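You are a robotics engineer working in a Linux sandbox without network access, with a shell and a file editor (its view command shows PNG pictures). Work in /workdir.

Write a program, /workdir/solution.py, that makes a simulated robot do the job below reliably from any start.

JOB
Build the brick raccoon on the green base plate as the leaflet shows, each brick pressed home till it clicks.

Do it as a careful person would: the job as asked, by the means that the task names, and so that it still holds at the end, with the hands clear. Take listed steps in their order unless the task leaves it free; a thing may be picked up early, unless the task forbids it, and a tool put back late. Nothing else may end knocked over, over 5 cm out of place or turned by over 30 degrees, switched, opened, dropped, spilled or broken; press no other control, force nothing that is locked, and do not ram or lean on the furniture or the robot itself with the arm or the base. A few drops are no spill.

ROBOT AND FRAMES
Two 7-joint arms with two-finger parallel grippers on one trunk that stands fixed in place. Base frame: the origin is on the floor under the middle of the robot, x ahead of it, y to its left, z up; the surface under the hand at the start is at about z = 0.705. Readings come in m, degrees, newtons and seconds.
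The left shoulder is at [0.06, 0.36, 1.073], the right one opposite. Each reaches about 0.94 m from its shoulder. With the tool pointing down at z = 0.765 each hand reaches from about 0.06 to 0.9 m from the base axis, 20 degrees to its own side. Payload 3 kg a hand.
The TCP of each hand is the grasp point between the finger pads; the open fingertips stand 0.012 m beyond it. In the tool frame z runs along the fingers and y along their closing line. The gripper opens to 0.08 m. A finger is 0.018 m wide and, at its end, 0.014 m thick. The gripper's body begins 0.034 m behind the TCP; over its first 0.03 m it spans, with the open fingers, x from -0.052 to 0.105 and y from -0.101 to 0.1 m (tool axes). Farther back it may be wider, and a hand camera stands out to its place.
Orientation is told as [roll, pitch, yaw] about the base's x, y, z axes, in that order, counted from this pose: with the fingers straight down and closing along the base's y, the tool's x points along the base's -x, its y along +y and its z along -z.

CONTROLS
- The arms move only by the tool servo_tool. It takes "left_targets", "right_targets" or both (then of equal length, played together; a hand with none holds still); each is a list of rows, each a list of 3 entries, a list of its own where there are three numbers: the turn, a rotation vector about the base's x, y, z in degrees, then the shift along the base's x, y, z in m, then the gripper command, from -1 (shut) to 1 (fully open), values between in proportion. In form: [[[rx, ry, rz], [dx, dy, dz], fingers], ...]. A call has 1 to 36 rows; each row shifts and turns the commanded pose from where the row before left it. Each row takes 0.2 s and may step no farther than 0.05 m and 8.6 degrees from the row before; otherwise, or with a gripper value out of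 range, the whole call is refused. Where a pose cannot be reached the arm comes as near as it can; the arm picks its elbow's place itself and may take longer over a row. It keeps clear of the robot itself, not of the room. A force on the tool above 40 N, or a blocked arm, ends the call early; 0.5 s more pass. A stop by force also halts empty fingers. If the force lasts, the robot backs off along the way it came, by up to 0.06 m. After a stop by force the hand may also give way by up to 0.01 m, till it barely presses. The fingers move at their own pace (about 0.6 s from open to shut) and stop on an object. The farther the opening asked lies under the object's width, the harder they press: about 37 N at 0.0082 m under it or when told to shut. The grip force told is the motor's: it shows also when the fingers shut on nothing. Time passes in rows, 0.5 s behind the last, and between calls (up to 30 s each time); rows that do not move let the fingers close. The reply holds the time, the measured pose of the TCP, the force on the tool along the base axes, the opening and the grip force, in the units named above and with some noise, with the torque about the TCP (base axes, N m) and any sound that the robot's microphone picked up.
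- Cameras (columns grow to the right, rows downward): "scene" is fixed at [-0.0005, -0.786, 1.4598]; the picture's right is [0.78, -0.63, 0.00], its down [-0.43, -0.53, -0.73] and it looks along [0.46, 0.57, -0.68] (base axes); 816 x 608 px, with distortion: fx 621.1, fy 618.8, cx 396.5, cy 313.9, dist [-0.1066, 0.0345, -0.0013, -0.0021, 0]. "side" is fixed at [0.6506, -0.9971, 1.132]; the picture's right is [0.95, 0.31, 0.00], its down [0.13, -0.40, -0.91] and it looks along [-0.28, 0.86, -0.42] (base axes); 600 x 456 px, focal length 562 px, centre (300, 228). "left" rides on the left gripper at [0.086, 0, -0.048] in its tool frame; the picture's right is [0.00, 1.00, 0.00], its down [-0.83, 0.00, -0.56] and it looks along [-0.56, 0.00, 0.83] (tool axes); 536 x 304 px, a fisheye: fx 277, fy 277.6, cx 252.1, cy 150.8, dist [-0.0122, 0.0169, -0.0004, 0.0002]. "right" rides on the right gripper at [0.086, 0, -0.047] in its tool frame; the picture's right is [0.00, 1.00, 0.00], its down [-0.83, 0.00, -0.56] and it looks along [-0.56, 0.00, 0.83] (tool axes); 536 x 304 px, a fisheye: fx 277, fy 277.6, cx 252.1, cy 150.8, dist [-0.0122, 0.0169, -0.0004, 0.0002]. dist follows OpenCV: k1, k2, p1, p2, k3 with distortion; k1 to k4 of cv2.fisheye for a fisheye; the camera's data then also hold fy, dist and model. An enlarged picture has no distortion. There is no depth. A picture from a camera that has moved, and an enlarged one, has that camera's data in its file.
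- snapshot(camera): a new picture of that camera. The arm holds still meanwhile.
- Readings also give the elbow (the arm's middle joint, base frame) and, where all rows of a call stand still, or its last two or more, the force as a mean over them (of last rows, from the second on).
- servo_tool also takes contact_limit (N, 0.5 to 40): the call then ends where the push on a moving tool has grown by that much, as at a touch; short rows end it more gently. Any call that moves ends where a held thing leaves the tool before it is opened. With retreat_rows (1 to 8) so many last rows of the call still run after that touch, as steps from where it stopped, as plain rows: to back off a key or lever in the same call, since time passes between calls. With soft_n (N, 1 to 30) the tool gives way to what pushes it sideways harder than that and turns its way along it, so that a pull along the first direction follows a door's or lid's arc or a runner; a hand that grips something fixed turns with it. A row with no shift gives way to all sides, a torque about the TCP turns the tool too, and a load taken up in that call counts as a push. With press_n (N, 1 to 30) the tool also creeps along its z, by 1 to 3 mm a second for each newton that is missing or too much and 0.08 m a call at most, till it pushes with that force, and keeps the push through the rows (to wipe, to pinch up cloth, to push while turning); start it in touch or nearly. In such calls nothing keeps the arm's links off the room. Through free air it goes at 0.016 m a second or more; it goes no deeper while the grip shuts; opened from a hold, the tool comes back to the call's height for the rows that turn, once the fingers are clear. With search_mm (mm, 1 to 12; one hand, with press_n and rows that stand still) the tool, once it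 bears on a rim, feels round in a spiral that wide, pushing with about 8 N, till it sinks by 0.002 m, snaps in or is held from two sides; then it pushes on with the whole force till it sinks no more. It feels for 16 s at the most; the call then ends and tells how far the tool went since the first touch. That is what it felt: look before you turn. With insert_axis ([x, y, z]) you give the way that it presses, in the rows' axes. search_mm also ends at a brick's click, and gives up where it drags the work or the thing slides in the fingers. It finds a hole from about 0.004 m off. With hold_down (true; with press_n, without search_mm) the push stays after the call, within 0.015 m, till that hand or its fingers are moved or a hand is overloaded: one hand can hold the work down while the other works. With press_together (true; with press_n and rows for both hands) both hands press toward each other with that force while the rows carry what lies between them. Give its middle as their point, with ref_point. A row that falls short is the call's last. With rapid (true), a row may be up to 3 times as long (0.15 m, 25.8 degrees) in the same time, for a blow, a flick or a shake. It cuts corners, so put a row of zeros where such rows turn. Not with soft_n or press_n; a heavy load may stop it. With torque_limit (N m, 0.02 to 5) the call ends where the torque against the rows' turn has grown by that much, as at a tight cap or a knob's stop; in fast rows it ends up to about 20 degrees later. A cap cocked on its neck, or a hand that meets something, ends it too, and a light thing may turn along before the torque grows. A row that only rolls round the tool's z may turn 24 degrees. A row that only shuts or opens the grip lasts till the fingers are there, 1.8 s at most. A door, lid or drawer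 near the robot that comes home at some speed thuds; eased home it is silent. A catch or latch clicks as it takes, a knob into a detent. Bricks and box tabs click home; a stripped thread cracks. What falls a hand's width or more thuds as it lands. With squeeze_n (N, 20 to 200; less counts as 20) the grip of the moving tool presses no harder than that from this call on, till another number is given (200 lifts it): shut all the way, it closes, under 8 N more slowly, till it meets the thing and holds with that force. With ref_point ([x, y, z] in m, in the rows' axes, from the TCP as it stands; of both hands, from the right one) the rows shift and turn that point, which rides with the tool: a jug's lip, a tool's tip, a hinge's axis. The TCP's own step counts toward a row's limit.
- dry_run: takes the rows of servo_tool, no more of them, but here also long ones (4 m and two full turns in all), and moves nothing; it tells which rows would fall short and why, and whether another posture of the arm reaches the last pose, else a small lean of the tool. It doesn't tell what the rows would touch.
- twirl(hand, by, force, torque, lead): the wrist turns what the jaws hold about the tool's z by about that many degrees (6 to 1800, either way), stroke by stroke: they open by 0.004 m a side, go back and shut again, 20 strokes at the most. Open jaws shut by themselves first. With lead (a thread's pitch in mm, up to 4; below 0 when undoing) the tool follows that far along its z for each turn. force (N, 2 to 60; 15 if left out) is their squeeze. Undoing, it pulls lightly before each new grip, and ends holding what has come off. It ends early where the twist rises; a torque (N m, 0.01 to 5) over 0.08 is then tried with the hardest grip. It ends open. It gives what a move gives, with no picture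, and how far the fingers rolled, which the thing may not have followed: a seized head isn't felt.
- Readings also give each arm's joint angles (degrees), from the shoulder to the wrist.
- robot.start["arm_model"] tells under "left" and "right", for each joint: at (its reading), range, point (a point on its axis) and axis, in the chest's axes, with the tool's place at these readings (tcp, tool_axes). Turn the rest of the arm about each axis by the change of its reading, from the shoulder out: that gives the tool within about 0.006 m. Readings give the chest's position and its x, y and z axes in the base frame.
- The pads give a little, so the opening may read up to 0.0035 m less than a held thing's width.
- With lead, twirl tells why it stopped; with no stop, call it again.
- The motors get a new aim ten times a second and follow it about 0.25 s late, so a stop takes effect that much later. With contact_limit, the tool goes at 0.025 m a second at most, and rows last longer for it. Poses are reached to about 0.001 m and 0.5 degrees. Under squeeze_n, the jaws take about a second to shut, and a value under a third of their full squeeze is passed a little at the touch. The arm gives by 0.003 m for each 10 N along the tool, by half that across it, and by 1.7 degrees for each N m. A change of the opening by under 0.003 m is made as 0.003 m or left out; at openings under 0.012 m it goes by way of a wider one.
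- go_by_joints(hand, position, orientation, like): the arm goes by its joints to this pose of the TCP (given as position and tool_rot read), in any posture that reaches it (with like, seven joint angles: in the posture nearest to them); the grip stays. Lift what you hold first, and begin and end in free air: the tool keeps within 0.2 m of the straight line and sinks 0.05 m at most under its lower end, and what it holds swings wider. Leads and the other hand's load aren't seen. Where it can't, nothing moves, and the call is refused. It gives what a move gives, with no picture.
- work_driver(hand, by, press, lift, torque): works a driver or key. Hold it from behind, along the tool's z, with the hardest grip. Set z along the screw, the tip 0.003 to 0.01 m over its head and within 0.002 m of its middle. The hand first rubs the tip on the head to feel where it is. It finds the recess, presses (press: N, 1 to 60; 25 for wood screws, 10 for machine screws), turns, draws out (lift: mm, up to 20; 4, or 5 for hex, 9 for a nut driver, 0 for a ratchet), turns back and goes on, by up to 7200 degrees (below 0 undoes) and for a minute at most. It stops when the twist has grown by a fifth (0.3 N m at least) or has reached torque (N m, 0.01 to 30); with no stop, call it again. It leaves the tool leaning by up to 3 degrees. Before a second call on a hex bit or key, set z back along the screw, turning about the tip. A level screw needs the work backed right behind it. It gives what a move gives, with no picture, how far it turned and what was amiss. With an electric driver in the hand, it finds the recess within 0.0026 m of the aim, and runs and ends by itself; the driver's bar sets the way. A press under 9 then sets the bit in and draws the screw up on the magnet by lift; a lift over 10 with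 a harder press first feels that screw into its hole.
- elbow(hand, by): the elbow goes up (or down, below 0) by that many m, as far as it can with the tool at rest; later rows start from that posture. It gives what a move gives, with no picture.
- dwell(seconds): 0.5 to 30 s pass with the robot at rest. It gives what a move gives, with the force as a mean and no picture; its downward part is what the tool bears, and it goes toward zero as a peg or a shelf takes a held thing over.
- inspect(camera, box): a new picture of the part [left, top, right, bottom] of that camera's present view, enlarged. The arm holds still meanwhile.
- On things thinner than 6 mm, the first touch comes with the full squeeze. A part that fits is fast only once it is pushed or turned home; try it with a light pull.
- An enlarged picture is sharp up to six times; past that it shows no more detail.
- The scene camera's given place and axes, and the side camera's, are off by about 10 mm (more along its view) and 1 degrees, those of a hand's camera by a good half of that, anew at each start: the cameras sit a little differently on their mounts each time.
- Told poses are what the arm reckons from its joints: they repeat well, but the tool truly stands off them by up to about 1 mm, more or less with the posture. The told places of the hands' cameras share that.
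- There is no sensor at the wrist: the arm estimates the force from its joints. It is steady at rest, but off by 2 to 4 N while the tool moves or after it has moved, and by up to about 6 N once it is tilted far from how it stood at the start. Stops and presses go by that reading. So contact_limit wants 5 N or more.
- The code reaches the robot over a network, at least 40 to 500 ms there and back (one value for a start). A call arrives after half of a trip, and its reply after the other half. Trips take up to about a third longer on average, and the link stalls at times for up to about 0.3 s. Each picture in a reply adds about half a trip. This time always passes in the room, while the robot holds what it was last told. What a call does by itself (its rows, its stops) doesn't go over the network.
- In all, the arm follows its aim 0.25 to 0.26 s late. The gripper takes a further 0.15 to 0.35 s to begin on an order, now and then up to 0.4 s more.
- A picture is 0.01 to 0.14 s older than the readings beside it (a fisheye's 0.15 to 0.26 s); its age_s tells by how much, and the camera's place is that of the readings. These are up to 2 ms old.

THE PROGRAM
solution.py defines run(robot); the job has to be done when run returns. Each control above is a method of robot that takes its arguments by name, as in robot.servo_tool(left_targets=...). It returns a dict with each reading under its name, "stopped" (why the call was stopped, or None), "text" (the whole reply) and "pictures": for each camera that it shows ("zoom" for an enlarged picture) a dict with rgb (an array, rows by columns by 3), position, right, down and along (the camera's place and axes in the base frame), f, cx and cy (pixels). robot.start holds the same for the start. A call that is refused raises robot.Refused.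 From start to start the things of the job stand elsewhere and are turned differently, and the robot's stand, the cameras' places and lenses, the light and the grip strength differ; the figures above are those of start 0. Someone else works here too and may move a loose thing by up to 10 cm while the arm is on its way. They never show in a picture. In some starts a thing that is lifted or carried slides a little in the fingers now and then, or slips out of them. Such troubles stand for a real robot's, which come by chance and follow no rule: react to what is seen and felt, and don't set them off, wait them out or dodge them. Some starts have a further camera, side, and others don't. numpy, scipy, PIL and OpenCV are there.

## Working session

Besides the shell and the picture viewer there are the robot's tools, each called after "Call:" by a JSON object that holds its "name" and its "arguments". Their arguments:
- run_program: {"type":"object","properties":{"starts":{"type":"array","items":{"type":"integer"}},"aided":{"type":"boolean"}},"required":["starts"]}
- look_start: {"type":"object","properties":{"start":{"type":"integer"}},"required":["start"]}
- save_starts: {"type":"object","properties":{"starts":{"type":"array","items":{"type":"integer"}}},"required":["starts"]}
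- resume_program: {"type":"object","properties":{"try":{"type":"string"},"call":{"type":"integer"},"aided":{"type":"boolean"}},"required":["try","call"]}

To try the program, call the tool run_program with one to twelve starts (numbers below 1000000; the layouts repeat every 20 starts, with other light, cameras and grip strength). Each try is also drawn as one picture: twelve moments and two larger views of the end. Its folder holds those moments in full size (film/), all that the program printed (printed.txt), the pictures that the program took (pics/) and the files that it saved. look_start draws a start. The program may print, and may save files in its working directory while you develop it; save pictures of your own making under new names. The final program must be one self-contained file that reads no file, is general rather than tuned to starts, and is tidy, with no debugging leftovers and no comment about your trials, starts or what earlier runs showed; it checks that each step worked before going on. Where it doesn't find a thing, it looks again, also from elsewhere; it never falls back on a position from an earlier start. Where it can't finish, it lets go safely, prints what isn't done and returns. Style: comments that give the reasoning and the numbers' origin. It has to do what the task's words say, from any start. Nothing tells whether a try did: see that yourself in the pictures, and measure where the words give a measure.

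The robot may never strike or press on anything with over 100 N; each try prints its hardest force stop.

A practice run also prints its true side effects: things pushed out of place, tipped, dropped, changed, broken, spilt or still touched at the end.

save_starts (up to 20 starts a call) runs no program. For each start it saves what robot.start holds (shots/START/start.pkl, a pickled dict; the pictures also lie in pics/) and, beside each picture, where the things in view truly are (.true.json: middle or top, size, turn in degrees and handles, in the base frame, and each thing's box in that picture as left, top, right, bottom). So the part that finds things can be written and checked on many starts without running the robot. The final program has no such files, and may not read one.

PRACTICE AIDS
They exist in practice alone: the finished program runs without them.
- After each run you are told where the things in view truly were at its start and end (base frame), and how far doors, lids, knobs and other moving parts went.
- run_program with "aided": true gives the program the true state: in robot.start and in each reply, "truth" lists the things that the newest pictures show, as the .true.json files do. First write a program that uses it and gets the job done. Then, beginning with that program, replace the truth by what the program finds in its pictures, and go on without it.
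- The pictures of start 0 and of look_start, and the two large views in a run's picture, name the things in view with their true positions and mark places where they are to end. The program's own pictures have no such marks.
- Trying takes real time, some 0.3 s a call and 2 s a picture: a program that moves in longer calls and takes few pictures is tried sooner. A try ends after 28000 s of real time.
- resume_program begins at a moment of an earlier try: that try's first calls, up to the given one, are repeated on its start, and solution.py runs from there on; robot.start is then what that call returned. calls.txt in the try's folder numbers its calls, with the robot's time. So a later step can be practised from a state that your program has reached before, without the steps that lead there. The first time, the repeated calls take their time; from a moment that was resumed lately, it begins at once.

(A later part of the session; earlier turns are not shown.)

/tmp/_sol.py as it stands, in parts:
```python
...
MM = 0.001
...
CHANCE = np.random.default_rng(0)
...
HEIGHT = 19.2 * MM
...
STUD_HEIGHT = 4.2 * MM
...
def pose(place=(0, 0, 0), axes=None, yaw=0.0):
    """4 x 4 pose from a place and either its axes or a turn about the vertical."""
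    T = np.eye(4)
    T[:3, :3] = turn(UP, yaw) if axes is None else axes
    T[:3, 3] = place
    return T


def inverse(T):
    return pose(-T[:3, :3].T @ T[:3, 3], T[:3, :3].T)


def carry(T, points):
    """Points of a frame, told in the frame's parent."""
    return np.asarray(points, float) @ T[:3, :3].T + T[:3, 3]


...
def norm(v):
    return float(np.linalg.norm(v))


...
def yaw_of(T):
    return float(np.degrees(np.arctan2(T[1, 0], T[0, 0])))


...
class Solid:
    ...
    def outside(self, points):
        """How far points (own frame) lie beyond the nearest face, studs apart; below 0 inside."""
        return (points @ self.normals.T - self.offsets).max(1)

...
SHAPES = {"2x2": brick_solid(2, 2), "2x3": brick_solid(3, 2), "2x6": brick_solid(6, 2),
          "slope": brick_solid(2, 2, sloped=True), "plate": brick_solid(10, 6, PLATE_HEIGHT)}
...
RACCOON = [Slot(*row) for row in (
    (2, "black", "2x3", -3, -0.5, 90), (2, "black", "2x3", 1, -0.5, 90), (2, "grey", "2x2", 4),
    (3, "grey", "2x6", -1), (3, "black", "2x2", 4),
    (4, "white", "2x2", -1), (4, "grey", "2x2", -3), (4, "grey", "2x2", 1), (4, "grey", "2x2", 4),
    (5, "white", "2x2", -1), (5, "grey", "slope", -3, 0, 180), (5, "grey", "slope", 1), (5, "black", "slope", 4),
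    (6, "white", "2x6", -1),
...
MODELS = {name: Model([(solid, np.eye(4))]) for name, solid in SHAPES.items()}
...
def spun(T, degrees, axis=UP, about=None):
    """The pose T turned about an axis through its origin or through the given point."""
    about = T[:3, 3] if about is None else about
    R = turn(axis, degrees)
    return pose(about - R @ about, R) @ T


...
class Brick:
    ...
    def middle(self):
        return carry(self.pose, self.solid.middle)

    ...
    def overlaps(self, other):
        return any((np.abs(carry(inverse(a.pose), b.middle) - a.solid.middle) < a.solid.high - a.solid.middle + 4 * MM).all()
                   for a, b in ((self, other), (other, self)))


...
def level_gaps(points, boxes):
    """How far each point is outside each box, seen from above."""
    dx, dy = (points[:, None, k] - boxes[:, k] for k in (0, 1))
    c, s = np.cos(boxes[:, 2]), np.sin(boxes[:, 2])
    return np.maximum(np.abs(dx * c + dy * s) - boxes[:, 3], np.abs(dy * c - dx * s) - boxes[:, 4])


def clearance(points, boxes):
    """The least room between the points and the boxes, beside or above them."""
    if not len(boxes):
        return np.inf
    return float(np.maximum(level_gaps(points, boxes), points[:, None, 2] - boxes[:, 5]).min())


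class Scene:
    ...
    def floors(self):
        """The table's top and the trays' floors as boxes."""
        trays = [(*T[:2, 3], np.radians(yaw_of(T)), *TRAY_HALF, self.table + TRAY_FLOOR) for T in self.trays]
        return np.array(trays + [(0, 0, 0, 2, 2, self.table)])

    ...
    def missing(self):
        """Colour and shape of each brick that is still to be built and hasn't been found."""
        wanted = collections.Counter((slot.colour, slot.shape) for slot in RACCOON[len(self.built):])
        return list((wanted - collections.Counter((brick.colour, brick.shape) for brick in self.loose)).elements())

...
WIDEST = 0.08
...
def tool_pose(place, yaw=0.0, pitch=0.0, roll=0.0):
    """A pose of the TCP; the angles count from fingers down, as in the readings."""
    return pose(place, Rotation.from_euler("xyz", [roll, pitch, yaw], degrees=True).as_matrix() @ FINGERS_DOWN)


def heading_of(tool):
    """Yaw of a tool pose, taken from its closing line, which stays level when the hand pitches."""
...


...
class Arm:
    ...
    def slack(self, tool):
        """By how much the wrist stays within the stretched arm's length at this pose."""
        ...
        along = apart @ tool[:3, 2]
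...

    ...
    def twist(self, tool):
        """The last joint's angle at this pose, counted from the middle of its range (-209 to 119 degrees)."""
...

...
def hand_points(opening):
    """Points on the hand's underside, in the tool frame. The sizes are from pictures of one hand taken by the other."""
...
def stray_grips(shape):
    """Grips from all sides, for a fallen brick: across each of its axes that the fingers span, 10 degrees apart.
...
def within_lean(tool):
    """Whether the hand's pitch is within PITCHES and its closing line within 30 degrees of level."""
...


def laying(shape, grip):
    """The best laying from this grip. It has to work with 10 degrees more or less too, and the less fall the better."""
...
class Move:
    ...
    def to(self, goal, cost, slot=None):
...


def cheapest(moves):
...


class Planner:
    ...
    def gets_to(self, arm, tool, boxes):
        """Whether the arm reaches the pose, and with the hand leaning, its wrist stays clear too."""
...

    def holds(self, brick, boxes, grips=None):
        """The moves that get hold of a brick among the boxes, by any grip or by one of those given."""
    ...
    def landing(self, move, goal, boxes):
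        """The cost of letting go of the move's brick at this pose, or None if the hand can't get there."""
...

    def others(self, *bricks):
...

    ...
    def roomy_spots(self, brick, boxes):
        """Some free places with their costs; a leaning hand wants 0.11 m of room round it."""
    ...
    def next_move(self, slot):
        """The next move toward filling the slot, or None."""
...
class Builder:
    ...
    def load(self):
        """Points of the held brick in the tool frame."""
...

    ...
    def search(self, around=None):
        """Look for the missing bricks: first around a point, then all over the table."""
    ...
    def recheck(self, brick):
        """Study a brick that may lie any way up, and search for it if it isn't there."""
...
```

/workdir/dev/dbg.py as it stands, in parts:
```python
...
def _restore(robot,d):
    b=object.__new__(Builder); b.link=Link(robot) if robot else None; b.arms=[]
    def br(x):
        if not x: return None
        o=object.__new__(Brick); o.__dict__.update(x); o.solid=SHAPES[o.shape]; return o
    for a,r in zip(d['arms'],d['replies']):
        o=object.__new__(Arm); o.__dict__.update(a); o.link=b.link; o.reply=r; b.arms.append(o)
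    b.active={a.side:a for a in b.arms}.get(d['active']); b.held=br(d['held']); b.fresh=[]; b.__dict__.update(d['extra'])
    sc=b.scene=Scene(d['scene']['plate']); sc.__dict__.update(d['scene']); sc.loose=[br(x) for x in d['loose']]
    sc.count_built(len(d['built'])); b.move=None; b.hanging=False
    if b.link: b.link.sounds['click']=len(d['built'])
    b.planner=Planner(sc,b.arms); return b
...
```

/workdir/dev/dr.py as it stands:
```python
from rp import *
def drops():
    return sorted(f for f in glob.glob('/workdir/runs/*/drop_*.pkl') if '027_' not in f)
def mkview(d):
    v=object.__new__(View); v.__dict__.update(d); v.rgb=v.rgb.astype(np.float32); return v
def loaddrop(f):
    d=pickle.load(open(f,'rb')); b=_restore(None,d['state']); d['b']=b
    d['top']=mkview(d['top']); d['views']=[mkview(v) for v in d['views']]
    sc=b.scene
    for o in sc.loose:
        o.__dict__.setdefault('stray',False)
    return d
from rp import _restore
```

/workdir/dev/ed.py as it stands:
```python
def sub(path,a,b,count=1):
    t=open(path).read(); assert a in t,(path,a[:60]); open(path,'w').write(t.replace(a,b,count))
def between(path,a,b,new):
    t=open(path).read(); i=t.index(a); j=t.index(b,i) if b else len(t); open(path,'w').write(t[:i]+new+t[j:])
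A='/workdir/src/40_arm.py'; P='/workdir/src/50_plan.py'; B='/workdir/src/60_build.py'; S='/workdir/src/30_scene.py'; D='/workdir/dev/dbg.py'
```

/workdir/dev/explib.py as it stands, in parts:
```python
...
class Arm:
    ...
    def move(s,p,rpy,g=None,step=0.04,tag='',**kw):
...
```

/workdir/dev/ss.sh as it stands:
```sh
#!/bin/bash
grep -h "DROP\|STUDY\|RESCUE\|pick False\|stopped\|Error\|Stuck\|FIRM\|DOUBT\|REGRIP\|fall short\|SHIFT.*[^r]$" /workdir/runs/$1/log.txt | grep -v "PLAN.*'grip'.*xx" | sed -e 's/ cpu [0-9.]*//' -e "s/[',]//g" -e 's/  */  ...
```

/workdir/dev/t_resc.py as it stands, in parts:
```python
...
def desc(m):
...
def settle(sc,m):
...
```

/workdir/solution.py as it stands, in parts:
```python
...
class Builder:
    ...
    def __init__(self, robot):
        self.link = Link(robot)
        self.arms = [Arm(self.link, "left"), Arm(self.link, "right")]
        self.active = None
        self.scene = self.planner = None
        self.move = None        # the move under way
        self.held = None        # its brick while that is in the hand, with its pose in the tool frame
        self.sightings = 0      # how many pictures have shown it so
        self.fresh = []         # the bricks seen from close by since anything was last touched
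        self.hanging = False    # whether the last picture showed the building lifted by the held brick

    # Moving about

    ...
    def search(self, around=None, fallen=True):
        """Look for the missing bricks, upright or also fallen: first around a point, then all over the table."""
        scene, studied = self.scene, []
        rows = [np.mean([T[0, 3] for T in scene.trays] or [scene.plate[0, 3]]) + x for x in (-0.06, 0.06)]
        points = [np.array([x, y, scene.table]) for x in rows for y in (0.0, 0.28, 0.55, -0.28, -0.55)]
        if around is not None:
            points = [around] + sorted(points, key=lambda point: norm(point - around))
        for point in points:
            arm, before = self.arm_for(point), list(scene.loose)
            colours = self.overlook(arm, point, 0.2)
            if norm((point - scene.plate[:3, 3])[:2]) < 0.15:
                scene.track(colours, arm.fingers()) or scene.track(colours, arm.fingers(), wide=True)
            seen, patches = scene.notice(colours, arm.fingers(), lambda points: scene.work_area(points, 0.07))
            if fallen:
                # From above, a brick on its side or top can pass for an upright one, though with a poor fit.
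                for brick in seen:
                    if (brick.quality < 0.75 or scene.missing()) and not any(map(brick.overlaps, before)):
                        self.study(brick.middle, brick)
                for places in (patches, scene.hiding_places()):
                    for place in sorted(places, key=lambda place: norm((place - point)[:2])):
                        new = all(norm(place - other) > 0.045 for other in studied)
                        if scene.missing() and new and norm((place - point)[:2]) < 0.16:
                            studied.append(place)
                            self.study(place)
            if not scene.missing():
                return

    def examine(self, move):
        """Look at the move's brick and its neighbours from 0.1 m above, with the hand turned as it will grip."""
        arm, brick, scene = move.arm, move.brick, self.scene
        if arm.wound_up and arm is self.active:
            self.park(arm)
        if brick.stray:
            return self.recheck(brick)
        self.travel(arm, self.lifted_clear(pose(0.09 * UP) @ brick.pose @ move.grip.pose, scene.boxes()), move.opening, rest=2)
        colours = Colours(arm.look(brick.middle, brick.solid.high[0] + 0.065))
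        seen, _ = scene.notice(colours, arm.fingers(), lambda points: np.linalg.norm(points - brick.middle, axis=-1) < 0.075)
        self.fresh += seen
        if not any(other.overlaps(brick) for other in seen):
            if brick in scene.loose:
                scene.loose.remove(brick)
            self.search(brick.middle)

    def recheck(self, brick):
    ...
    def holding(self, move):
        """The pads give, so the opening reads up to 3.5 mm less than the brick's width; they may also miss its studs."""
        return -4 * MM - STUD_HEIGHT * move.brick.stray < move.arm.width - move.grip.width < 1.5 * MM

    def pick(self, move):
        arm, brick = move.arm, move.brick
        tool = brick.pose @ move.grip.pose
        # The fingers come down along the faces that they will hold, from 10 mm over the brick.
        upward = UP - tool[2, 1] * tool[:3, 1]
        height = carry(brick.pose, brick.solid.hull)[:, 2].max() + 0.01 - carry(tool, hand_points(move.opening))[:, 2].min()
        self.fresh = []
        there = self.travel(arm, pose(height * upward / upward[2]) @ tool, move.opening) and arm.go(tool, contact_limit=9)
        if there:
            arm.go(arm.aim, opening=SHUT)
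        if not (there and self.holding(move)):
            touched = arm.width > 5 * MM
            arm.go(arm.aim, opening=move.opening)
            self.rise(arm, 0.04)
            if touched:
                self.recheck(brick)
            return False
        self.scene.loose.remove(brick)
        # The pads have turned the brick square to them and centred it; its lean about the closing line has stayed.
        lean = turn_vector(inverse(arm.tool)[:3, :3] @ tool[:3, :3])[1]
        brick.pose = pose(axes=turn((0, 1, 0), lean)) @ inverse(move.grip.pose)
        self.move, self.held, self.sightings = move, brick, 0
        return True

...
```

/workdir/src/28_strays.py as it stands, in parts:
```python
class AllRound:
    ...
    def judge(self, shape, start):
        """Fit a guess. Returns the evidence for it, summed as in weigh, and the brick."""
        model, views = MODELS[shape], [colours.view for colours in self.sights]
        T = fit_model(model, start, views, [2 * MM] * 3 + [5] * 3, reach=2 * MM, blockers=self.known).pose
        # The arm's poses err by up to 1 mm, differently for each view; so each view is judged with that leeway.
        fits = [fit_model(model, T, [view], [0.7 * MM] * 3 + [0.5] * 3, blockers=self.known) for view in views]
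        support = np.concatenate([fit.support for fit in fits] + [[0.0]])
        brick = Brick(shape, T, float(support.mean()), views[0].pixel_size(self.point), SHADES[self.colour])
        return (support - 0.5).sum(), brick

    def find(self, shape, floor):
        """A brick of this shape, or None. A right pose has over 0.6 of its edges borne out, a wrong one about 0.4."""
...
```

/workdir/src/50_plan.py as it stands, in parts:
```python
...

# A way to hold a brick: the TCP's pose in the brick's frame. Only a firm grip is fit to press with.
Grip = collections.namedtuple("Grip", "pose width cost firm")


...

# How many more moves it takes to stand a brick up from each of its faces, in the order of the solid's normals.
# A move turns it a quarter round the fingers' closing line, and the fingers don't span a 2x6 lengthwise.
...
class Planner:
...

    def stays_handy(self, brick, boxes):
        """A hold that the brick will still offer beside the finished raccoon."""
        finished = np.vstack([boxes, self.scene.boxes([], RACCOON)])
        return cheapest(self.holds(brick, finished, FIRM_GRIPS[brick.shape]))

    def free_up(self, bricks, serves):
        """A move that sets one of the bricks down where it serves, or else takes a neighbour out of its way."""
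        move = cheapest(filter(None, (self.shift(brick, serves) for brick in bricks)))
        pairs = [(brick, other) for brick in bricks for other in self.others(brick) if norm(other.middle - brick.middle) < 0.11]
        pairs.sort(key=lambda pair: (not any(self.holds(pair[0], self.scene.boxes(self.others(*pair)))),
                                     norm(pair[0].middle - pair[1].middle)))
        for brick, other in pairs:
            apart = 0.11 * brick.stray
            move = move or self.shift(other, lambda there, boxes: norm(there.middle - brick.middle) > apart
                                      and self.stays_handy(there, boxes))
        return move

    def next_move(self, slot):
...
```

```bash
cd /workdir && cat src/40_arm.py src/26_table.py; ls runs | tail -15
```

```text
FINGERS_DOWN = np.diag([-1.0, 1.0, -1.0])
WIDEST = 0.08
SHUT = 0.0


def tool_pose(place, yaw=0.0, pitch=0.0, roll=0.0):
    """A pose of the TCP; the angles count from fingers down, as in the readings."""
    return pose(place, Rotation.from_euler("xyz", [roll, pitch, yaw], degrees=True).as_matrix() @ FINGERS_DOWN)


def heading_of(tool):
    """Yaw of a tool pose, taken from its closing line, which stays level when the hand pitches."""
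    return float(np.degrees(np.arctan2(-tool[0, 1], tool[1, 1])))


def leans(tool):
    """Whether the hand is more than 25 degrees from upright, as it only is for fallen bricks."""
    return tool[2, 2] > -0.9


class Link:
    """Makes the robot's calls and counts the sounds that their replies tell of."""

    def __init__(self, robot):
        self.robot, self.start, self.sounds = robot, robot.start, collections.Counter()

    def call(self, name, **arguments):
        reply = getattr(self.robot, name)(**arguments)
        for heard in re.findall(r"heard:.*", reply["text"]):
            self.sounds.update(re.findall(r"click|pop", heard))
        return reply

    @property
    def joined(self):
        """How many bricks are home, going by ear: each clicks as it gets there and pops if it comes loose."""
        return self.sounds["click"] - self.sounds["pop"]


class Arm:
    """One arm with its gripper and camera. The rows of servo_tool build on the commanded pose, kept in `aim`."""

    def __init__(self, link, side):
        self.link, self.side, self.reply = link, side, link.start
        self.sign = 1 if side == "left" else -1
        self.lens = link.start["pictures"][side]
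        self.mount = inverse(self.tool) @ camera_pose(self.lens)
        self.correction = np.eye(4)
        self.opening = WIDEST
        self.aim = self.tool
        joints = link.start["arm_model"][side]
        points = np.array(joints["point"])
        self.shoulder = np.array(link.start["chest position"]) + points[0]
        self.stretch = norm(points[3] - points[1]) + norm(points[4] - points[3])
        to_wrist = points[4] - joints["tcp"]
        self.wrist_behind = -float(to_wrist @ joints["tool_axes"][2])
        self.wrist_aside = float(np.sqrt(to_wrist @ to_wrist - self.wrist_behind ** 2))

    @property
    def tool(self):
        roll, pitch, yaw = self.reply[self.side + "_tool_rot"]
        return tool_pose(self.reply[self.side + "_position"], yaw, pitch, roll)

    @property
    def width(self):
        return self.reply[self.side + "_grip_width"]

    @property
    def force(self):
        return np.array(self.reply[self.side + "_ft_force"])

    def slack(self, tool):
        """By how much the wrist stays within the stretched arm's length at this pose."""
        apart = tool[:3, 3] - self.wrist_behind * tool[:3, 2] - self.shoulder
        along = apart @ tool[:3, 2]
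        return self.stretch - np.hypot(along, norm(apart - along * tool[:3, 2]) - self.wrist_aside)

    def bearing(self, place):
        return float(np.degrees(np.arctan2(*(place - self.shoulder)[1::-1])))

    def twist(self, tool):
        """The last joint's angle at this pose, counted from the middle of its range (-209 to 119 degrees)."""
        return wrap(heading_of(tool) - self.bearing(tool[:3, 3]) + 45 * self.sign)

    def reaches(self, tool):
        """The last joint has 164 degrees each way, of which 20 are left for the elbow's swing and 24 for a lean."""
        return self.slack(tool) > 12 * MM and abs(self.twist(tool)) < 144 - 24 * leans(tool)

    def spine(self, tool):
        """Points through the wrist and the forearm, which are about 0.06 m thick round them."""
        behind = tool[:3, 3] - np.outer([0.15, 0.25, self.wrist_behind], tool[:3, 2])
        toward = self.shoulder - behind[-1]
        wrist = behind[-1] + self.wrist_aside * unit(toward - (toward @ tool[:3, 2]) * tool[:3, 2])
        return np.vstack([behind, wrist, wrist + 0.1 * unit(self.shoulder + 0.3 * UP - wrist)])

    def drawn_in(self, tool):
        """The pose, moved toward the shoulder as far as it takes to be reached at ease."""
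        inward = unit((self.shoulder - tool[:3, 3]) * [1, 1, 0])
        for _ in range(60):
            if self.slack(tool) > 25 * MM:
                break
            tool = pose(inward * 0.01) @ tool
        return tool

    def between(self, start, end, pace):
        """Poses along a straight way, turning the way round that keeps the last joint within its range."""
        yaw = heading_of(start)
        sweep = self.twist(end) - self.twist(start) + wrap(self.bearing(end[:3, 3]) - self.bearing(start[:3, 3]))
        lean = turn_vector(turn(UP, -yaw - sweep) @ end[:3, :3] @ start[:3, :3].T @ turn(UP, yaw))
        shift = end[:3, 3] - start[:3, 3]
        count = int(max(1, np.ceil(norm(shift) / pace), np.ceil((abs(sweep) + norm(lean)) / 8.0)))
        return [pose(start[:3, 3] + share * shift,
                     turn(UP, yaw + share * sweep) @ turn(lean, share) @ turn(UP, -yaw) @ start[:3, :3])
                for share in np.arange(1, count + 1) / count]

    def follow(self, poses, pushing=False, **options):
        """Play the poses as rows; False if the arm was stopped or fell short."""
        for first in range(0, len(poses), 36):
            rows = []
            for T in poses[first:first + 36]:
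                rows.append([turn_vector(T[:3, :3] @ self.aim[:3, :3].T).round(5).tolist(),
                             (T[:3, 3] - self.aim[:3, 3]).round(7).tolist(), 2 * self.opening / WIDEST - 1])
                self.aim = T
            self.reply = self.link.call("servo_tool", **{self.side + "_targets": rows}, **options)
            miss = 0.0 if pushing else norm((self.tool - self.aim)[:3, 3])
            if self.reply["stopped"] or "commanded pose is now" in self.reply["text"] or miss > 6 * MM:
                self.aim = self.tool        # the next rows build on where the arm has got to
                return False
            # The joints move in ticks that scatter the TCP by about 0.3 mm round its command. Making up for
            # each miss in full would double that, so small misses go into a running mean.
            if not pushing:
                self.aim = blend(self.aim, self.tool, 1.0 if miss > 1.5 * MM else 0.35)
        return True

    def go(self, *targets, opening=None, pace=0.04, rest=1, **options):
        """Straight ways through the targets, at `pace` m a row, with `rest` still rows to settle."""
        self.opening = self.opening if opening is None else opening
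        poses = [self.aim]
        for target in targets:
            poses += self.between(poses[-1], target, pace)
        return self.follow(poses[1:] + poses[-1:] * rest, **options)

    def home_in(self, target, tolerance, tries):
        """Go to a pose close by, anew while the TCP stands farther beside it than the tolerance."""
        for _ in range(tries):
            if norm((self.tool - target)[:2, 3]) < tolerance and norm((self.tool - target)[:3, 3]) < 1.0 * MM:
                break
            self.go(target)

    def raise_elbow(self):
        """Left alone, the elbow drifts sideways from move to move, till a joint of the shoulder is at its end."""
        sideways = unit(np.cross(UP, self.tool[:3, 3] - self.wrist_behind * self.tool[:3, 2] - self.shoulder))
        if abs((self.reply[self.side + "_elbow"] - self.shoulder) @ sideways) > 0.06:
            self.reply = self.link.call("elbow", hand=self.side, by=0.2)

    @property
    def wound_up(self):
        """Whether the first and third joint have swung half round against each other, near to their ends."""
        return abs(self.reply[self.side + "_joint angles"][2]) > 90

    def unwind(self):
        """Take the plain posture of the resting place, with the upper arm and the forearm untwisted."""
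        self.reply = self.link.call("go_by_joints", hand=self.side, position=self.reply[self.side + "_position"],
                                    orientation=self.reply[self.side + "_tool_rot"], like=[-21, -27, 0, 149, 0, 58, -21])
        self.aim = self.tool

    def fingers(self):
        """The fingers as they stand now, as solids that hide things from the camera."""
        half = self.width / 2
        spans = [(-0.01, 0.0095, half - 0.5 * MM, half + 0.016), (-0.04, -0.008, half + 0.004, half + 0.028)]
        return [(block((-0.011, min(sign * a, sign * b), low), (0.011, max(sign * a, sign * b), high)), self.tool)
                for low, high, a, b in spans for sign in (1, -1)]

    def look(self, point, radius):
        """An enlarged picture with the point in its middle and `radius` round it."""
        sight = carry(inverse(self.tool @ self.mount @ self.correction), point)
        depth = max(sight[2], 0.02)
        reply = self.link.call("inspect", camera=self.side, box=zoom_box(self.lens, sight[:2] / depth, radius / depth))
        return View(reply["pictures"]["zoom"], self.correction)


def zoom_box(lens, middle, half):
    """The fisheye box whose enlargement is the square round `middle` (both as tangents of the view angle).

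    The enlargement is the smallest undistorted square about the box, so a flat box sets it by its width.
    """
    rows, columns = lens["rgb"].shape[:2]
    matrix = np.array([[lens["f"], 0, lens["cx"]], [0, lens["fy"], lens["cy"]], [0, 0, 1]])

    def misses(box):
        grid = np.array([[(x, box[2] + y) for x in np.linspace(box[0], box[1], 5) for y in (-8, 8)]])
        flat = cv2.fisheye.undistortPoints(grid, matrix, np.asarray(lens["dist"], float))[0]
        low, high = flat.min(0), flat.max(0)
        return [low[0] - middle[0] + half, high[0] - middle[0] - half, (low[1] + high[1]) / 2 - middle[1]]

    left, right, row = least_squares(misses, [columns * 0.4, columns * 0.6, rows / 2], diff_step=1e-3,
                                     bounds=([0, 40, 8], [columns - 40, columns, rows - 8])).x
    return [int(min(left, right - 30)), int(row - 8), int(np.ceil(right)), int(row + 8)]


# The trays, measured in pictures from above and by touch.
TRAY_HALF = np.array([133.5 * MM, 148.5 * MM])     # to the middle of the rim
TRAY_FLOOR = 5 * MM
RIM_HEIGHT = 14 * MM
RIM_WIDTH = 6 * MM
CELL = 15 * MM


def level_grid(middle, half, step, z):
    """Points of a level grid as an array of x by y by 3."""
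    x, y = (middle[k] + np.arange(-round(half[k] / step), round(half[k] / step) + 1) * step for k in (0, 1))
    return np.stack(np.broadcast_arrays(x[:, None], y[None, :], z), -1)


def find_trays(views, middle, table):
    """Poses of the trays within 0.8 m of the middle, found by their rims: bright lines between two shadows."""
    step, side = 1.5 * MM, 3
    grid = level_grid(middle, (0.36, 0.8), step, table + RIM_HEIGHT - 2 * MM)
    layers = []
    for colours in views:
        pixels = colours.view.project(grid)
        wood = colours.view.sample(colours.wood.astype(np.float32), pixels) > 0.5
        light = cv2.GaussianBlur(np.log(colours.view.sample(colours.brightness, pixels)), (0, 0), 0.7)
        layers.append((light, wood & colours.view.shows(pixels, 8)))
    seen = np.maximum(sum(wood.astype(np.float32) for _, wood in layers), 1)
    ridges = []
    for axis in (0, 1):
        ridge = sum(wood * (light - (np.roll(light, side, axis) + np.roll(light, -side, axis)) / 2).clip(-0.2, 0.4)
                    for light, wood in layers)
        ridges.append((ridge / seen).astype(np.float32))
    centre = tuple((np.array(grid.shape[1::-1]) - 1) / 2)
    found = []
    for quarter, yaw in itertools.product((0, 1), np.arange(-45, 45, 0.75)):
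        half = np.round(TRAY_HALF[::1 - 2 * quarter] / step).astype(int)
        warp = cv2.getRotationMatrix2D(centre, -yaw, 1)
        sides = []
        for axis, ridge in enumerate(ridges):
            box = (2 * half[1], 1) if axis == 0 else (1, 2 * half[0])
            line = cv2.blur(cv2.warpAffine(ridge, warp, grid.shape[1::-1]), box)
            sides += [np.roll(line, sign * half[axis], axis) for sign in (1, -1)]
        score = np.mean(sides, 0) + np.min(sides, 0)
        for part in (slice(0, int(centre[0])), slice(int(centre[0]), None)):
            row, column = np.unravel_index(score[:, part].argmax(), score[:, part].shape)
            offset = np.array([row - centre[1], column + part.start - centre[0], 0]) * step
            place = np.append(middle[:2], table) + turn(UP, yaw) @ offset
            found.append((score[:, part].max(), pose(place, yaw=yaw + 90 * quarter)))
    trays = []
    for score, T in sorted(found, key=lambda item: -item[0]):
        if score > 0.38 and all(norm(T[:3, 3] - other[:3, 3]) > 2 * TRAY_HALF[0] for other in trays):
            trays.append(T)
    return trays


def find_clutter(sightings, start, table):
    """Middles of the 15 mm cells behind `start` that bear other things, like the leaflet and the toys.

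    sightings: views as Colours, each with the known solids in it. A cell counts if some view shows it pale or
    coloured and none shows its wood. That also takes in what a tall thing hides, which errs on the safe side.
    """
    grid = level_grid(start + [0.2, 0, 0], (0.2, 0.8), CELL / 3, table)
    bare, covered = np.zeros((2,) + grid.shape[:2], bool)
    for colours, known in sightings:
        view = colours.view
        showy = ~colours.wood & (~colours.neutral | (colours.brightness > 0.6 * colours.level))
        free = np.ones_like(showy)
        for solid, T in known:
            free &= ~silhouette(view, solid, T, 4 * MM)
        pixels = view.project(grid)
        for result, mask, share in ((bare, colours.wood, 0.4), (covered, showy, 0.7)):
            result |= cv2.blur(view.sample((mask & free).astype(np.float32), pixels) * view.shows(pixels), (3, 3)) > share
    cells = (covered & ~bare)[::3, ::3]
    cells &= cv2.blur(cells.astype(np.float32), (3, 3)) > 2.5 / 9       # specks and scribbles stand in nobody's way
    # The nearest three cells of each line are all that a hand coming from the robot can meet.
    return grid[::3, ::3][cells & (np.cumsum(cells, 0) <= 3)]
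028_start137
029_start123
030_start123
031_start123
032_start116
033_start121
034_start124
035_start124
036_start125
037_start121
037_start125
038_start202
038_start203
038_start206
038_start209
```

```bash
cd /workdir && for r in runs/038*; do echo == $r; ls $r | head -20 | tr '\n' ' '; echo; done; cat dev/sum.py dev/show.sh; cat dev/t_resc.py | head -60
```

```text
== runs/038_start202
calls.txt film film.png log.txt pics printed.txt solution.py state_38.pkl state_73.pkl verbose.txt 
== runs/038_start203
calls.txt film film.png log.txt pics printed.txt solution.py state_115.pkl state_176.pkl state_248.pkl state_269.pkl state_294.pkl state_313.pkl state_335.pkl state_366.pkl state_37.pkl state_471.pkl state_70.pkl state_94.pkl verbose.txt 
== runs/038_start206
calls.txt film film.png log.txt pics printed.txt solution.py state_118.pkl state_137.pkl state_162.pkl state_184.pkl state_237.pkl state_257.pkl state_278.pkl state_298.pkl state_356.pkl state_37.pkl state_596.pkl state_95.pkl verbose.txt 
== runs/038_start209
calls.txt film film.png log.txt pics printed.txt solution.py state_135.pkl state_158.pkl state_207.pkl state_227.pkl state_248.pkl state_269.pkl state_324.pkl state_344.pkl state_37.pkl state_402.pkl state_424.pkl state_493.pkl verbose.txt 
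# usage: sum.py RUNPREFIX -> digest of each try's log
import sys,re,glob
for d in sorted(glob.glob('/workdir/runs/%s*'%sys.argv[1])):
    t=open(d+'/log.txt').read(); P=re.findall(r'PRESS (\w+) (\w+) (\w+) at \((.*?)\) (.*) drift',t)
    fm=lambda p:max(float(x.split('|')[1]) for x in p[4].split())
    print('==',d.split('/')[-1],'fills',t.count('== FILL'),'clicks',sum(p[0]=='True' for p in P),'blocked',sum(p[1]=='BLOCKED' for p in P),'taken-noclick',sum(p[0]=='False' and p[1]=='taken' for p in P),'shifts',t.count('SHIFT')//2,'elbow',t.count(' elbow '),'|',open(d+'/printed.txt').read().strip()[-300:])
    if len(sys.argv)>2: print('   F',[(p[2],int(fm(p))) for p in P if p[0]=='True'])
    for l in t.split('\n'):
        l=re.sub(r' \| stops so far: \d+, the hardest at \d+ N|stops so far: \d+, the hardest at \d+ N( \| )?','',l)
        if ' elbow ' not in l and re.search(r'pop|thud|LOST|FOUND|pick False|Traceback|Error|stopped|out of reach|track .*None|TIPPED|SEARCH|PRESS False taken|FIRM|REGRIP|-> None|slid|DOUBT|THUMB|HANGING|go_by',l): print('   ',re.sub(' +',' ',l)[:230])
        m=re.search(r'held q (\S+) \[(.*?)\] mm rot \[(.*?)\]',l)
        if m:
            a=[float(x) for x in m[2].split()]; r=[float(x) for x in m[3].split()]
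            if float(m[1])<0.6 or max(map(abs,a))>2.2 or abs(r[1])>1: print('   ',re.sub(' +',' ',l)[:120])
#!/bin/bash
cd /workdir; awk -F'[][ ]' -v a=$2 -v b=$3 '$2>=a && $2<=b' runs/$1/log.txt runs/$1/verbose.txt | sort -s -t'[' -k2,2n | sed -e 's/  */ /g' -e 's/ cpu [0-9.]*//' -e "s/{'pushing': True}/P/" -e 's/ w 0.03.. True//' | cut -c1-${4:-200}
from dr import *
import sys
poses=pickle.load(open('/tmp/stray_poses.pkl','rb'))
def desc(m):
    if not m: return None
    t=m.brick.pose@m.grip.pose; g=m.goal@m.grip.pose
    c,left,pitch,h=laying(m.brick.shape,m.grip)
    pit=lambda T:'p%.0f r%.0f tw%.0f'%(np.degrees(np.arcsin(T[2,0])),np.degrees(np.arcsin(T[2,1])),m.arm.twist(T))
    return '%s%s w%.0f/%.0f %s -> %s left %d down %s lift %.0f cost %.1f at %s'%('' if m.brick.stray else 'NEIGHBOUR ',m.arm.side[0],m.grip.width*1000,m.opening*1000,pit(t),pit(g),left,(-m.goal[2,:3]).round(2),(carry(m.goal,m.brick.solid.hull)[:,2].min()-sc.floor_at(m.goal[:3,3]))*1000,m.cost,m.goal[:2,3].round(2))
def settle(sc,m):
    s=m.brick.solid; return s.settled(m.goal,sc.floor_at(m.goal[:3,3])),s.face_under(-m.goal[2,:3])
def chain(b,br,show=True):
    global sc
    sc=b.scene
    for k in range(5):
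        t0=time.process_time(); m=b.planner.free_up([br],b.planner.stays_handy)
        if show: print('    ',desc(m),'cpu %.1f'%(time.process_time()-t0),flush=True)
        if not m: return -1
        if m.brick is not br: m.brick.pose=m.goal; continue
        br.pose,f=settle(sc,m)
        if f==0: return k+1
    return -2
if __name__=='__main__':
  for n,f in enumerate(drops()):
    d=loaddrop(f); sc=d['b'].scene; br=Brick(d['shape'],poses[f],1,0,0); br.stray=True
    if br.pose[2,2]>0.999 and n!=11: continue
    sc.loose=[o for o in sc.loose if not o.overlaps(br)]+[br]
    print(n,d['shape'],(-br.pose[2,:3]).round(2)); chain(d['b'],br)
```

```bash
cd /workdir && python - <<'E'
import sys; sys.path.insert(0,'dev')
from ed import *
sub(B,'''                # From above, a brick on its side or top can pass for an upright one, though with a poor fit.
                for brick in seen:
                    if (brick.quality < 0.75 or scene.missing()) and not any(map(brick.overlaps, before)):
''','''                # From above, a brick on its side or top, or propped on a rim, can pass for an upright one.
                for brick in seen:
                    if (self.slipped or brick.quality < 0.75 or scene.missing()) and not any(map(brick.overlaps, before)):
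''')
sub(B,'''        if not any(other.overlaps(brick) for other in seen):
            if brick in scene.loose:
                scene.loose.remove(brick)
            self.search(brick.middle)
''','''        if any(other.overlaps(brick) for other in seen):
            return
        if brick in scene.loose:
            brick.stray = True      # its place isn't bare, so it may lie there some other way up
            self.recheck(brick)
        else:
            self.search(brick.middle)
''')
sub(B,'''        self.held = None
        move.arm.opening = WIDEST
''','''        self.held, self.slipped = None, True
        move.arm.opening = WIDEST
''')
sub(B,'''        self.hanging = False    # whether the last picture showed the building lifted by the held brick
''','''        self.hanging = False    # whether the last picture showed the building lifted by the held brick
        self.slipped = False    # whether any brick has fallen out of the fingers
''')
sub('src/28_strays.py','''        support = np.concatenate([fit.support for fit in fits] + [[0.0]])
''','''        support = np.concatenate([fit.support for fit in fits] + [[0.0]])
        core = carry(T, 0.7 * SHAPES[shape].corners + 0.3 * SHAPES[shape].centre)
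        if any(solid.outside(carry(inverse(place), core)).min() < 0 for solid, place in self.known):
            support[:] = 0      # it can't lie inside something else, whose edges it has only borrowed
''')
sub(D,"b.move=None; b.hanging=False","b.move=None; b.hanging=False; b.slipped=getattr(b,'slipped',False)")
E
dev/ss.sh 038_start209 200 | tail -22; tail -12 runs/038_start209/log.txt | cut -c1-250; cat dev/dr.py | head -30
```

```text
[165 458s] DROP step 2: grey 2x2 at stud +4 share 1.00 tilt 0 [0.623 0.098 0.766]
[176 491s] STUDY [0.63 0.091 0.728] [(grey 2x2 0.85 [0.6231 0.0982 0.7257] down [-0.0 0.0 -1.0] STRAY)] missing []
[176 491s] RESCUE (right w32/41 p-0 r-0 tw-111 p0 r0 tw-74 down [0.0 -0.0 -1.0] [0.679 -0.023 0.705] cost 4.5)
[181 513s] servo right 2 {contact_limit: 8} pos [0.6799 -0.0235 0.7252] F [2.4 0.8 -0.3] w 0.0309 stopped in row 2 (right hand): the force on the tool changed by as much as was asked; the commanded po
[191 534s] STUDY [ 0.679 -0.023 0.715] [(grey 2x2 0.8 [0.6796 -0.0235 0.7147] down [-0.0 -0.0 -1.0] stands)] missing []
[276 713s] DROP step 4: grey 2x2 at stud -3 share 1.00 tilt 0 [0.724 0.061 0.805]
[286 746s] STUDY [ 0.711 -0.024 0.719] [(grey 2x2 0.77 [0.7097 -0.0221 0.7208] down [-0.0 -1.0 -0.0] STRAY)] missing []
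[286 746s] RESCUE (right w32/41 p-10 r-0 tw5 p50 r0 tw105 down [-0.0 -0.5 -0.87] [0.64 -0.023 0.713] cost 9.9)
[307 812s] STUDY [ 0.644 -0.023 0.715] [(grey 2x2 0.8 [0.6502 -0.0219 0.7147] down [-0.0 -0.0 -1.0] stands)] missing []
[351 912s] DROP step 4: grey 2x2 at stud +4 share 0.13 tilt 60 [0.613 0.295 0.762]
[361 945s] STUDY [0.621 0.292 0.724] [(grey 2x2 0.77 [0.6184 0.297 0.7258] down [-1.0 -0.0 -0.01] STRAY)] missing []
[361 945s] RESCUE (left w32/41 p49 r-0 tw60 p-25 r0 tw52 down [-0.26 -0.0 -0.97] [0.651 0.292 0.714] cost 7.8)
[377 994s] STUDY [0.653 0.292 0.72 ] [(grey 2x2 0.84 [0.657 0.292 0.7197] down [-0.0 -0.0 -1.0] stands)] missing []
[433 1115s] DROP step 5: grey slope at stud -3 share 0.69 tilt 45 [0.684 0.192 0.787]
[445 1155s] STUDY [0.702 0.16 0.724] [(grey slope 0.79 [0.7049 0.158 0.713] down [0.65 -0.0 0.76] STRAY)] missing []
[445 1155s] RESCUE None
[449 1168s] RESCUE None
[457 1188s] RESCUE None
[460 1199s] RESCUE None
[493 1256s] RESCUE None
[495 1260s] RESCUE None
[497 1272s] RESCUE None
[493 1256s] PLAN step 5: grey slope at stud +1 -> None cpu 0.1
[495 1260s]   track {} ('q 0.78', '(0.6809 0.0816 0.7048 y168.7)', 'tilt', [-0.11, 0.07], 'last 0.70') cpu 1.2
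[495 1260s]   notice [('grey', '2x6', 0.82, 0.71)] patches 4 missing [] cpu 6.9
[495 1260s] SEARCH done, missing []
[495 1260s]   RESCUE None cpu 0
[495 1260s] PLAN step 5: grey slope at stud +1 -> None cpu 0.1
[497 1272s]   track {} ('q 0.78', '(0.6809 0.0816 0.7048 y168.7)', 'tilt', [-0.12, 0.06], 'last 0.70') cpu 1.2
[497 1272s]   notice [('grey', '2x6', 0.83, 0.71)] patches 4 missing [] cpu 7.8
[497 1272s] SEARCH done, missing []
[497 1272s]   RESCUE None cpu 0
[497 1272s] PLAN step 5: grey slope at stud +1 -> None cpu 0.2
[499 1288s]    elbow {'hand': 'left', 'by': 0.2} [0, -29, -20, 149, -11, 59, -11] [0.4192, 0.4987, 1.0502] left hand out of reach, approached as far as the arm can: row 1
from rp import *
def drops():
    return sorted(f for f in glob.glob('/workdir/runs/*/drop_*.pkl') if '027_' not in f)
def mkview(d):
    v=object.__new__(View); v.__dict__.update(d); v.rgb=v.rgb.astype(np.float32); return v
def loaddrop(f):
    d=pickle.load(open(f,'rb')); b=_restore(None,d['state']); d['b']=b
    d['top']=mkview(d['top']); d['views']=[mkview(v) for v in d['views']]
    sc=b.scene
    for o in sc.loose:
        o.__dict__.setdefault('stray',False)
    return d
from rp import _restore
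```

```bash
cd /workdir && cat dev/rp.py | head -20; cat > dev/t12.py <<'E'
from rp import *
from rp import _restore
d=pickle.load(open('/workdir/runs/038_start209/state_493.pkl','rb')); b=_restore(None,d); sc=b.scene; pl=b.planner
br=[x for x in sc.loose if x.stray][0]
print(sc.plate[:3,3],yaw_of(sc.plate),[T[:3,3] for T in sc.trays]); print(br.pose, br.middle)
print([(x.colour,x.shape,x.middle.round(3).tolist()) for x in sc.loose])
boxes=sc.boxes(pl.others(br))
print('clutter gap',level_gaps(br.middle[None],sc.clutter).min())
print('holds',len(list(pl.holds(br,boxes))),'free',len(list(pl.holds(br,boxes[:0]))))
near=np.vstack([boxes,sc.floors()])
for grip in stray_grips('slope'):
    tool=br.pose@grip.pose
    if within_lean(tool):
        pts=carry(tool,hand_points(grip.width+4*MM))
        c=clearance(pts,near); 
        if c>-0.002: print(grip.width,'p%.0f r%.0f'%(np.degrees(np.arcsin(tool[2,0])),np.degrees(np.arcsin(tool[2,1]))),'clear %.1f'%(c*1000),[(a.side[0],round(a.slack(tool),3),int(a.twist(tool)),pl.gets_to(a,tool,boxes)) for a in b.arms],laying('slope',grip).left)
E
cd dev && python t12.py | head -60
```

```text
# replay helpers: state(run,call) -> builder ; pic(run,call,arm) -> view taken by that call
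from dv import *
import os,re
_cwd=os.getcwd(); os.makedirs('/tmp/rp',exist_ok=True); os.chdir('/tmp/rp')
_d=open('/workdir/dev/dbg.py').read(); exec(_d[_d.index('def _restore'):_d.index('def _before')]); exec(_d[_d.index('def _p(T)'):_d.index('def _extra')]); exec(_d[_d.index('def _rel'):_d.index("_wrap(Builder,'calibrate'")])
os.chdir(_cwd)
def state(run,call):
    ns=sorted(int(re.findall(r'(\d+)\.pkl',f)[0]) for f in glob.glob('/workdir/runs/%s/state_*.pkl'%run)); n=max([k for k in ns if k<=call] or ns[:1])
    return _restore(None,pickle.load(open('/workdir/runs/%s/state_%d.pkl'%(run,n),'rb')))
def picfile(run,call):
    calls=[int(l.split()[0]) for l in open('/workdir/runs/%s/calls.txt'%run) if 'inspect' in l]
    fs=sorted(glob.glob('/workdir/runs/%s/pics/*zoom.png'%run),key=lambda f:int(f.split('/')[-1].split('_')[0]))
    return fs[calls.index(call)-len(calls)]
def pic(run,call,arm,width=0.041):
    v=View(loadpic(picfile(run,call)),arm.correction); T=v.told@inverse(mount(run,arm))
    e=Rotation.from_matrix(T[:3,:3]@FINGERS_DOWN).as_euler('xyz',degrees=True)
    arm.reply=dict(arm.reply); arm.reply[arm.side+'_position']=T[:3,3]; arm.reply[arm.side+'_tool_rot']=e; arm.reply[arm.side+'_grip_width']=width
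    return v

def mount(run,arm):
[0.6807 0.0822 0.7051] 168.70342616682154 [array([0.6946, 0.3389, 0.7051]), array([ 0.6886, -0.2416,  0.7051])]
[[ 0.5797 -0.6437 -0.4996  0.7097]
 [-0.4891 -0.7652  0.4186  0.154 ]
 [-0.6518  0.0017 -0.7584  0.7203]
 [ 0.      0.      0.      1.    ]] [0.7049 0.158  0.713 ]
[('black', 'slope', [0.66, 0.552, 0.715]), ('grey', '2x2', [0.727, 0.541, 0.715]), ('black', '2x2', [0.643, -0.212, 0.72]), ('grey', '2x6', [0.719, -0.127, 0.72]), ('black', 'slope', [0.693, -0.268, 0.72]), ('black', '2x2', [0.677, 0.448, 0.72]), ('black', 'slope', [0.683, 0.385, 0.72]), ('white', '2x6', [0.743, 0.304, 0.72]), ('grey', 'slope', [0.705, 0.158, 0.713])]
clutter gap 0.2062564891960566
holds 0 free 23
```

```bash
cd /workdir && cp -r src /tmp/src_before_askew && grep -n "\.firm\|Grip(" src/*.py dev/t_syn.py dev/e_slip.py; cat dev/t_syn.py; sed -n 1,60p src/20_vision.py | head -5; grep -n "class Model" -A42 src/20_vision.py
```

```text
src/50_plan.py:39:                grips.append(Grip(T, round(2 * (across + BEVEL), 4), cost, offset == 0 and 7 * MM < tips < 11 * MM))
src/50_plan.py:44:FIRM_GRIPS = {shape: [grip for grip in grips if grip.firm] for shape, grips in GRIPS.items()}
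src/50_plan.py:65:                    grips.append(Grip(T, width, 2 * norm((pinch - solid.middle) / half), False))
src/60_build.py:522:                self.firm_up()
# synthetic strays anywhere on the table, for saved states
from t_resc import *
from rp import _restore
rng=np.random.default_rng(int(sys.argv[1])); mode=sys.argv[2]; N=int(sys.argv[3]); res=collections.Counter()
files=sorted(glob.glob('/workdir/runs/028_*/state_*.pkl'))
while sum(res.values())<N:
    f=files[rng.integers(len(files))]; b=_restore(None,pickle.load(open(f,'rb'))); sc=b.scene; slot=RACCOON[len(sc.built)]
    c=[o for o in sc.loose if (o.colour,o.shape)==(slot.colour,slot.shape)]
    if not c: continue
    br=c[0]; br.stray=True; s=br.solid; boxes=sc.boxes(b.planner.others(br))
    R=Rotation.random(random_state=rng).as_matrix()
    at=br.middle+rng.uniform(0,1)*(sc.plate[:3,3]-br.middle)+rng.normal(size=3)*0.03 if mode=='way' else carry(sc.plate,[rng.uniform(-.11,.11),rng.uniform(-.08,.08),0])
    on=mode!='way' and (np.abs(carry(inverse(sc.plate),at)[:2])<[.072,.04]).all()
    if mode=='plate' and not on: continue
    T=s.settled(pose(at,R),sc.table+0.0106 if on else sc.floor_at(at)); br.pose=T
    pts=carry(T,np.vstack([s.hull,s.middle])); pts=np.vstack([pts,(pts+pts[::-1])/2])
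    if clearance(pts+0.001*UP,boxes)<0: continue
    face=int(s.face_under(-T[2,:3]))
    if face==0 and not on: continue
    wall=level_gaps(br.middle[None],np.array([box_of(*p) for p in sc.parts()[1:]]+[(9,9,0,0,0,0)])).min()
    t0=time.process_time(); k=chain(b,br,False); res[k]+=1
    if k<0 or k>3: print(f[14:],'built',len(sc.built),br.shape,'face',face,'on plate' if on else '','wall %.0f'%(wall*1000),'->',k,'cpu %.0f'%(time.process_time()-t0),flush=True)
print(sorted(res.items()))


def camera_pose(picture):
    """The camera's pose as told with a picture, its rounded axes made square again."""
    u, _, vt = np.linalg.svd(np.array([picture["right"], picture["down"], picture["along"]], float).T)
58:class Model:
59-    """Solids that are fixed to each other, as points on their edges and on the rims of their stud holes."""
60-
61-    def __init__(self, parts, spacing=2.5 * MM, rim_points=12):
62-        self.parts = parts
63-        rows = []
64-        for index, (solid, T) in enumerate(parts):
65-            R = T[:3, :3]
66-            for i, j, face_a, face_b in solid.edges:
67-                start, along = solid.corners[i], solid.corners[j] - solid.corners[i]
68-                n = max(1, int(norm(along) / spacing))
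69-                faces = R @ solid.normals[face_a], R @ solid.normals[face_b]
70-                rows += [(carry(T, start + along * (k + 1) / (n + 1)), R @ unit(along), *faces, index, -1)
71-                         for k in range(n)]
72-            for number, stud in enumerate(solid.studs):
73-                for a in np.arange(rim_points) * 2 * np.pi / rim_points:
74-                    point = stud + HOLE_RADIUS * np.array([np.cos(a), np.sin(a), 0])
75-                    rows.append((carry(T, point), R @ (-np.sin(a), np.cos(a), 0), R[:, 2], R[:, 2], index, number))
76-        columns = [np.array(column) for column in zip(*rows)]
77-        buried = np.zeros(len(rows), bool)
78-        for index, (solid, T) in enumerate(parts):
79-            buried |= (solid.outside(carry(inverse(T), columns[0])) < -0.5 * MM) & (columns[4] != index)
80-        self.points, self.tangents, self.face_a, self.face_b, self.part, self.stud = (c[~buried] for c in columns)
81-        # A face seen under less than 7 degrees has its edges too near together to tell apart; a hole takes 17.
82-        self.least_slant = np.where(self.stud < 0, 0.12, 0.3)
83-        self.hull = np.vstack([carry(T, solid.hull) for solid, T in parts])
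84-        self.middle = (self.hull.min(0) + self.hull.max(0)) / 2
85-
86-    def seen(self, T, view, blockers=()):
87-        """Indices of the points that the view shows with the model at pose T."""
88-        eye = carry(inverse(T), view.eye)
89-        sight = unit(eye - self.points)
90-        facing = np.maximum((sight * self.face_a).sum(1), (sight * self.face_b).sum(1)) > self.least_slant
91-        keep = np.flatnonzero(facing & view.shows(view.project(carry(T, self.points)), 4))
92-        others = [(solid, inverse(T) @ place, 1.0 * MM) for solid, place in blockers]
93-        for solid, place, margin in [(s, p, -0.05 * MM) for s, p in self.parts] + others:
94-            back = inverse(place)
95-            lifted = self.points[keep] + 0.3 * MM * sight[keep]
96-            keep = keep[~solid.hides(carry(back, lifted), carry(back, eye), margin)]
97-        return keep
98-
99-    def trace(self, T, view, keep):
100-        """Places, pixels and picture normals of these points; on a hole's rim the normal points outward."""
```

```bash
cd /workdir && python - <<'E'
import sys; sys.path.insert(0,'dev')
from ed import *
sub(P,'''# A way to hold a brick: the TCP's pose in the brick's frame. Only a firm grip is fit to press with.
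Grip = collections.namedtuple("Grip", "pose width cost firm")
''','''# A way to hold a brick: the TCP's pose in the brick's frame. Only a firm grip is fit to press with. In one that is
# askew to the brick's faces, the brick turns as the fingers shut.
Grip = collections.namedtuple("Grip", "pose width cost firm askew", defaults=(False, False))
''')
sub(P,"grips.append(Grip(T, width, 2 * norm((pinch - solid.middle) / half), False))","grips.append(Grip(T, width, 2 * norm((pinch - solid.middle) / half)))")
sub(P,'''# How many more moves it takes''','''def askew_grips(brick):
    """Grips from above with any heading, for a brick so near the building that the hand only fits in alongside."""
    points, grips = carry(brick.pose, MODELS[brick.shape].points), []
    centre = np.append(carry(brick.pose, brick.solid.centre)[:2], points[:, 2].min())
    for yaw, pitch, tips in itertools.product(range(0, 360, 15), (0, -20, 20, -35, 35), (4 * MM, 9 * MM)):
        level = carry(inverse(pose(centre, yaw=yaw)), points)
        across = level[np.abs(level[:, 0]) < 0.022, 1]      # what the fingers pass as they come down, leaning
        tool = tool_pose((0, 0, 0), 0, pitch)
        lift = tips - carry(tool, hand_points(0.04))[:, 2].min()
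        tool = pose(centre, yaw=yaw) @ pose((0, (across.min() + across.max()) / 2, lift)) @ tool
        if np.ptp(across) < 0.066:
            cost = np.ptp(across) / (5 * MM) + abs(pitch) / 20 + tips / (5 * MM) + CHANCE.random()
            grips.append(Grip(inverse(brick.pose) @ tool, round(np.ptp(across), 3), cost, askew=True))
    return grips


# How many more moves it takes''')
sub(P,'''    def stays_handy(self''','''    def drag_off(self, brick):
        """The last resort for a brick that offers no hold: take it askew, and put it on a roomy spot as it lies."""
        boxes = self.scene.boxes(self.others(brick))
        hold = cheapest(self.holds(brick, boxes, askew_grips(brick)))
        if hold is None or any(self.holds(brick, boxes)):
            return None
        foot = np.append(brick.middle[:2], carry(brick.pose, brick.solid.hull)[:, 2].min())
        moves = []
        for (cost, spot), yaw in itertools.product(self.roomy_spots(brick, boxes), range(-180, 180, 45)):
            goal = pose(spot, yaw=yaw) @ pose(-foot) @ brick.pose
            strain = self.landing(hold, goal, boxes)
            if strain is not None:
                moves.append(hold.to(goal, 100 + cost + strain + abs(yaw) / 180))
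        return cheapest(moves)

    def stays_handy(self''')
sub(P,'''                                      and self.stays_handy(there, boxes))
        return move
''','''                                      and self.stays_handy(there, boxes))
        return move or cheapest(filter(None, map(self.drag_off, bricks)))
''')
sub(B,'''        return -4 * MM - STUD_HEIGHT * move.brick.stray < move.arm.width - move.grip.width < 1.5 * MM
''','''        least = 0.6 * HEIGHT if move.grip.askew else move.grip.width - 4 * MM - STUD_HEIGHT * move.brick.stray
        return least < move.arm.width < move.grip.width + 1.5 * MM
''')
sub(B,'''        self.scene.loose.remove(brick)
        # The pads''','''        self.scene.loose.remove(brick)
        brick.stray |= move.grip.askew
        # The pads''')
sub('dev/t_resc.py','''        br.pose,f=settle(sc,m)
        if f==0''','''        br.pose,f=settle(sc,m)
        if m.grip.askew: br.pose=spun(br.pose,CHANCE.uniform(-40,40)); DRAGS.append(1)
        if f==0''')
sub('dev/t_resc.py','def desc(m):','DRAGS=[]\ndef desc(m):')
sub('dev/t_syn.py','print(sorted(res.items()))','print(sorted(res.items()),"drags",len(DRAGS))')
E
cat >> dev/t12.py <<'E'
m=pl.next_move(RACCOON[len(sc.built)]); t=m.brick.pose@m.grip.pose
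print(m.brick.shape,m.grip.askew,m.grip.width,m.opening,m.cost,t[:3,3],heading_of(t),np.degrees(np.arcsin(t[2,0])),m.goal[:3,3])
E
cd dev && python t12.py | tail -1; (timeout 550 python t_syn.py 1 plate 40 > /tmp/a.txt 2>&1 &) ; timeout 550 python t_syn.py 2 near 60; sleep 5; cat /tmp/a.txt
```

```text
slope True 0.044 0.053 112.82798019250228 [0.7048 0.1579 0.7209] -105.00000000000001 4.470975538463834e-15 [0.6555 0.2882 0.7256]
028_start123/state_192.pkl built 7 2x2 face 2 on plate wall 19 -> -1 cpu 0
028_start137/state_292.pkl built 12 slope face 4 on plate wall 22 -> -1 cpu 0
[(-1, 2), (1, 24), (2, 32), (3, 2)] drags 3
028_start135/state_406.pkl built 16 2x2 face 2 on plate wall 12 -> -1 cpu 0
028_start124/state_430.pkl built 18 slope face 6 on plate wall 27 -> -1 cpu 0
028_start135/state_424.pkl built 17 2x6 face 5 on plate wall 29 -> -1 cpu 0
028_start124/state_348.pkl built 15 2x2 face 0 on plate wall 17 -> -1 cpu 0
028_start122/state_318.pkl built 12 slope face 0 on plate wall 15 -> -1 cpu 0
[(-1, 5), (1, 19), (2, 15), (3, 1)] drags 5
```

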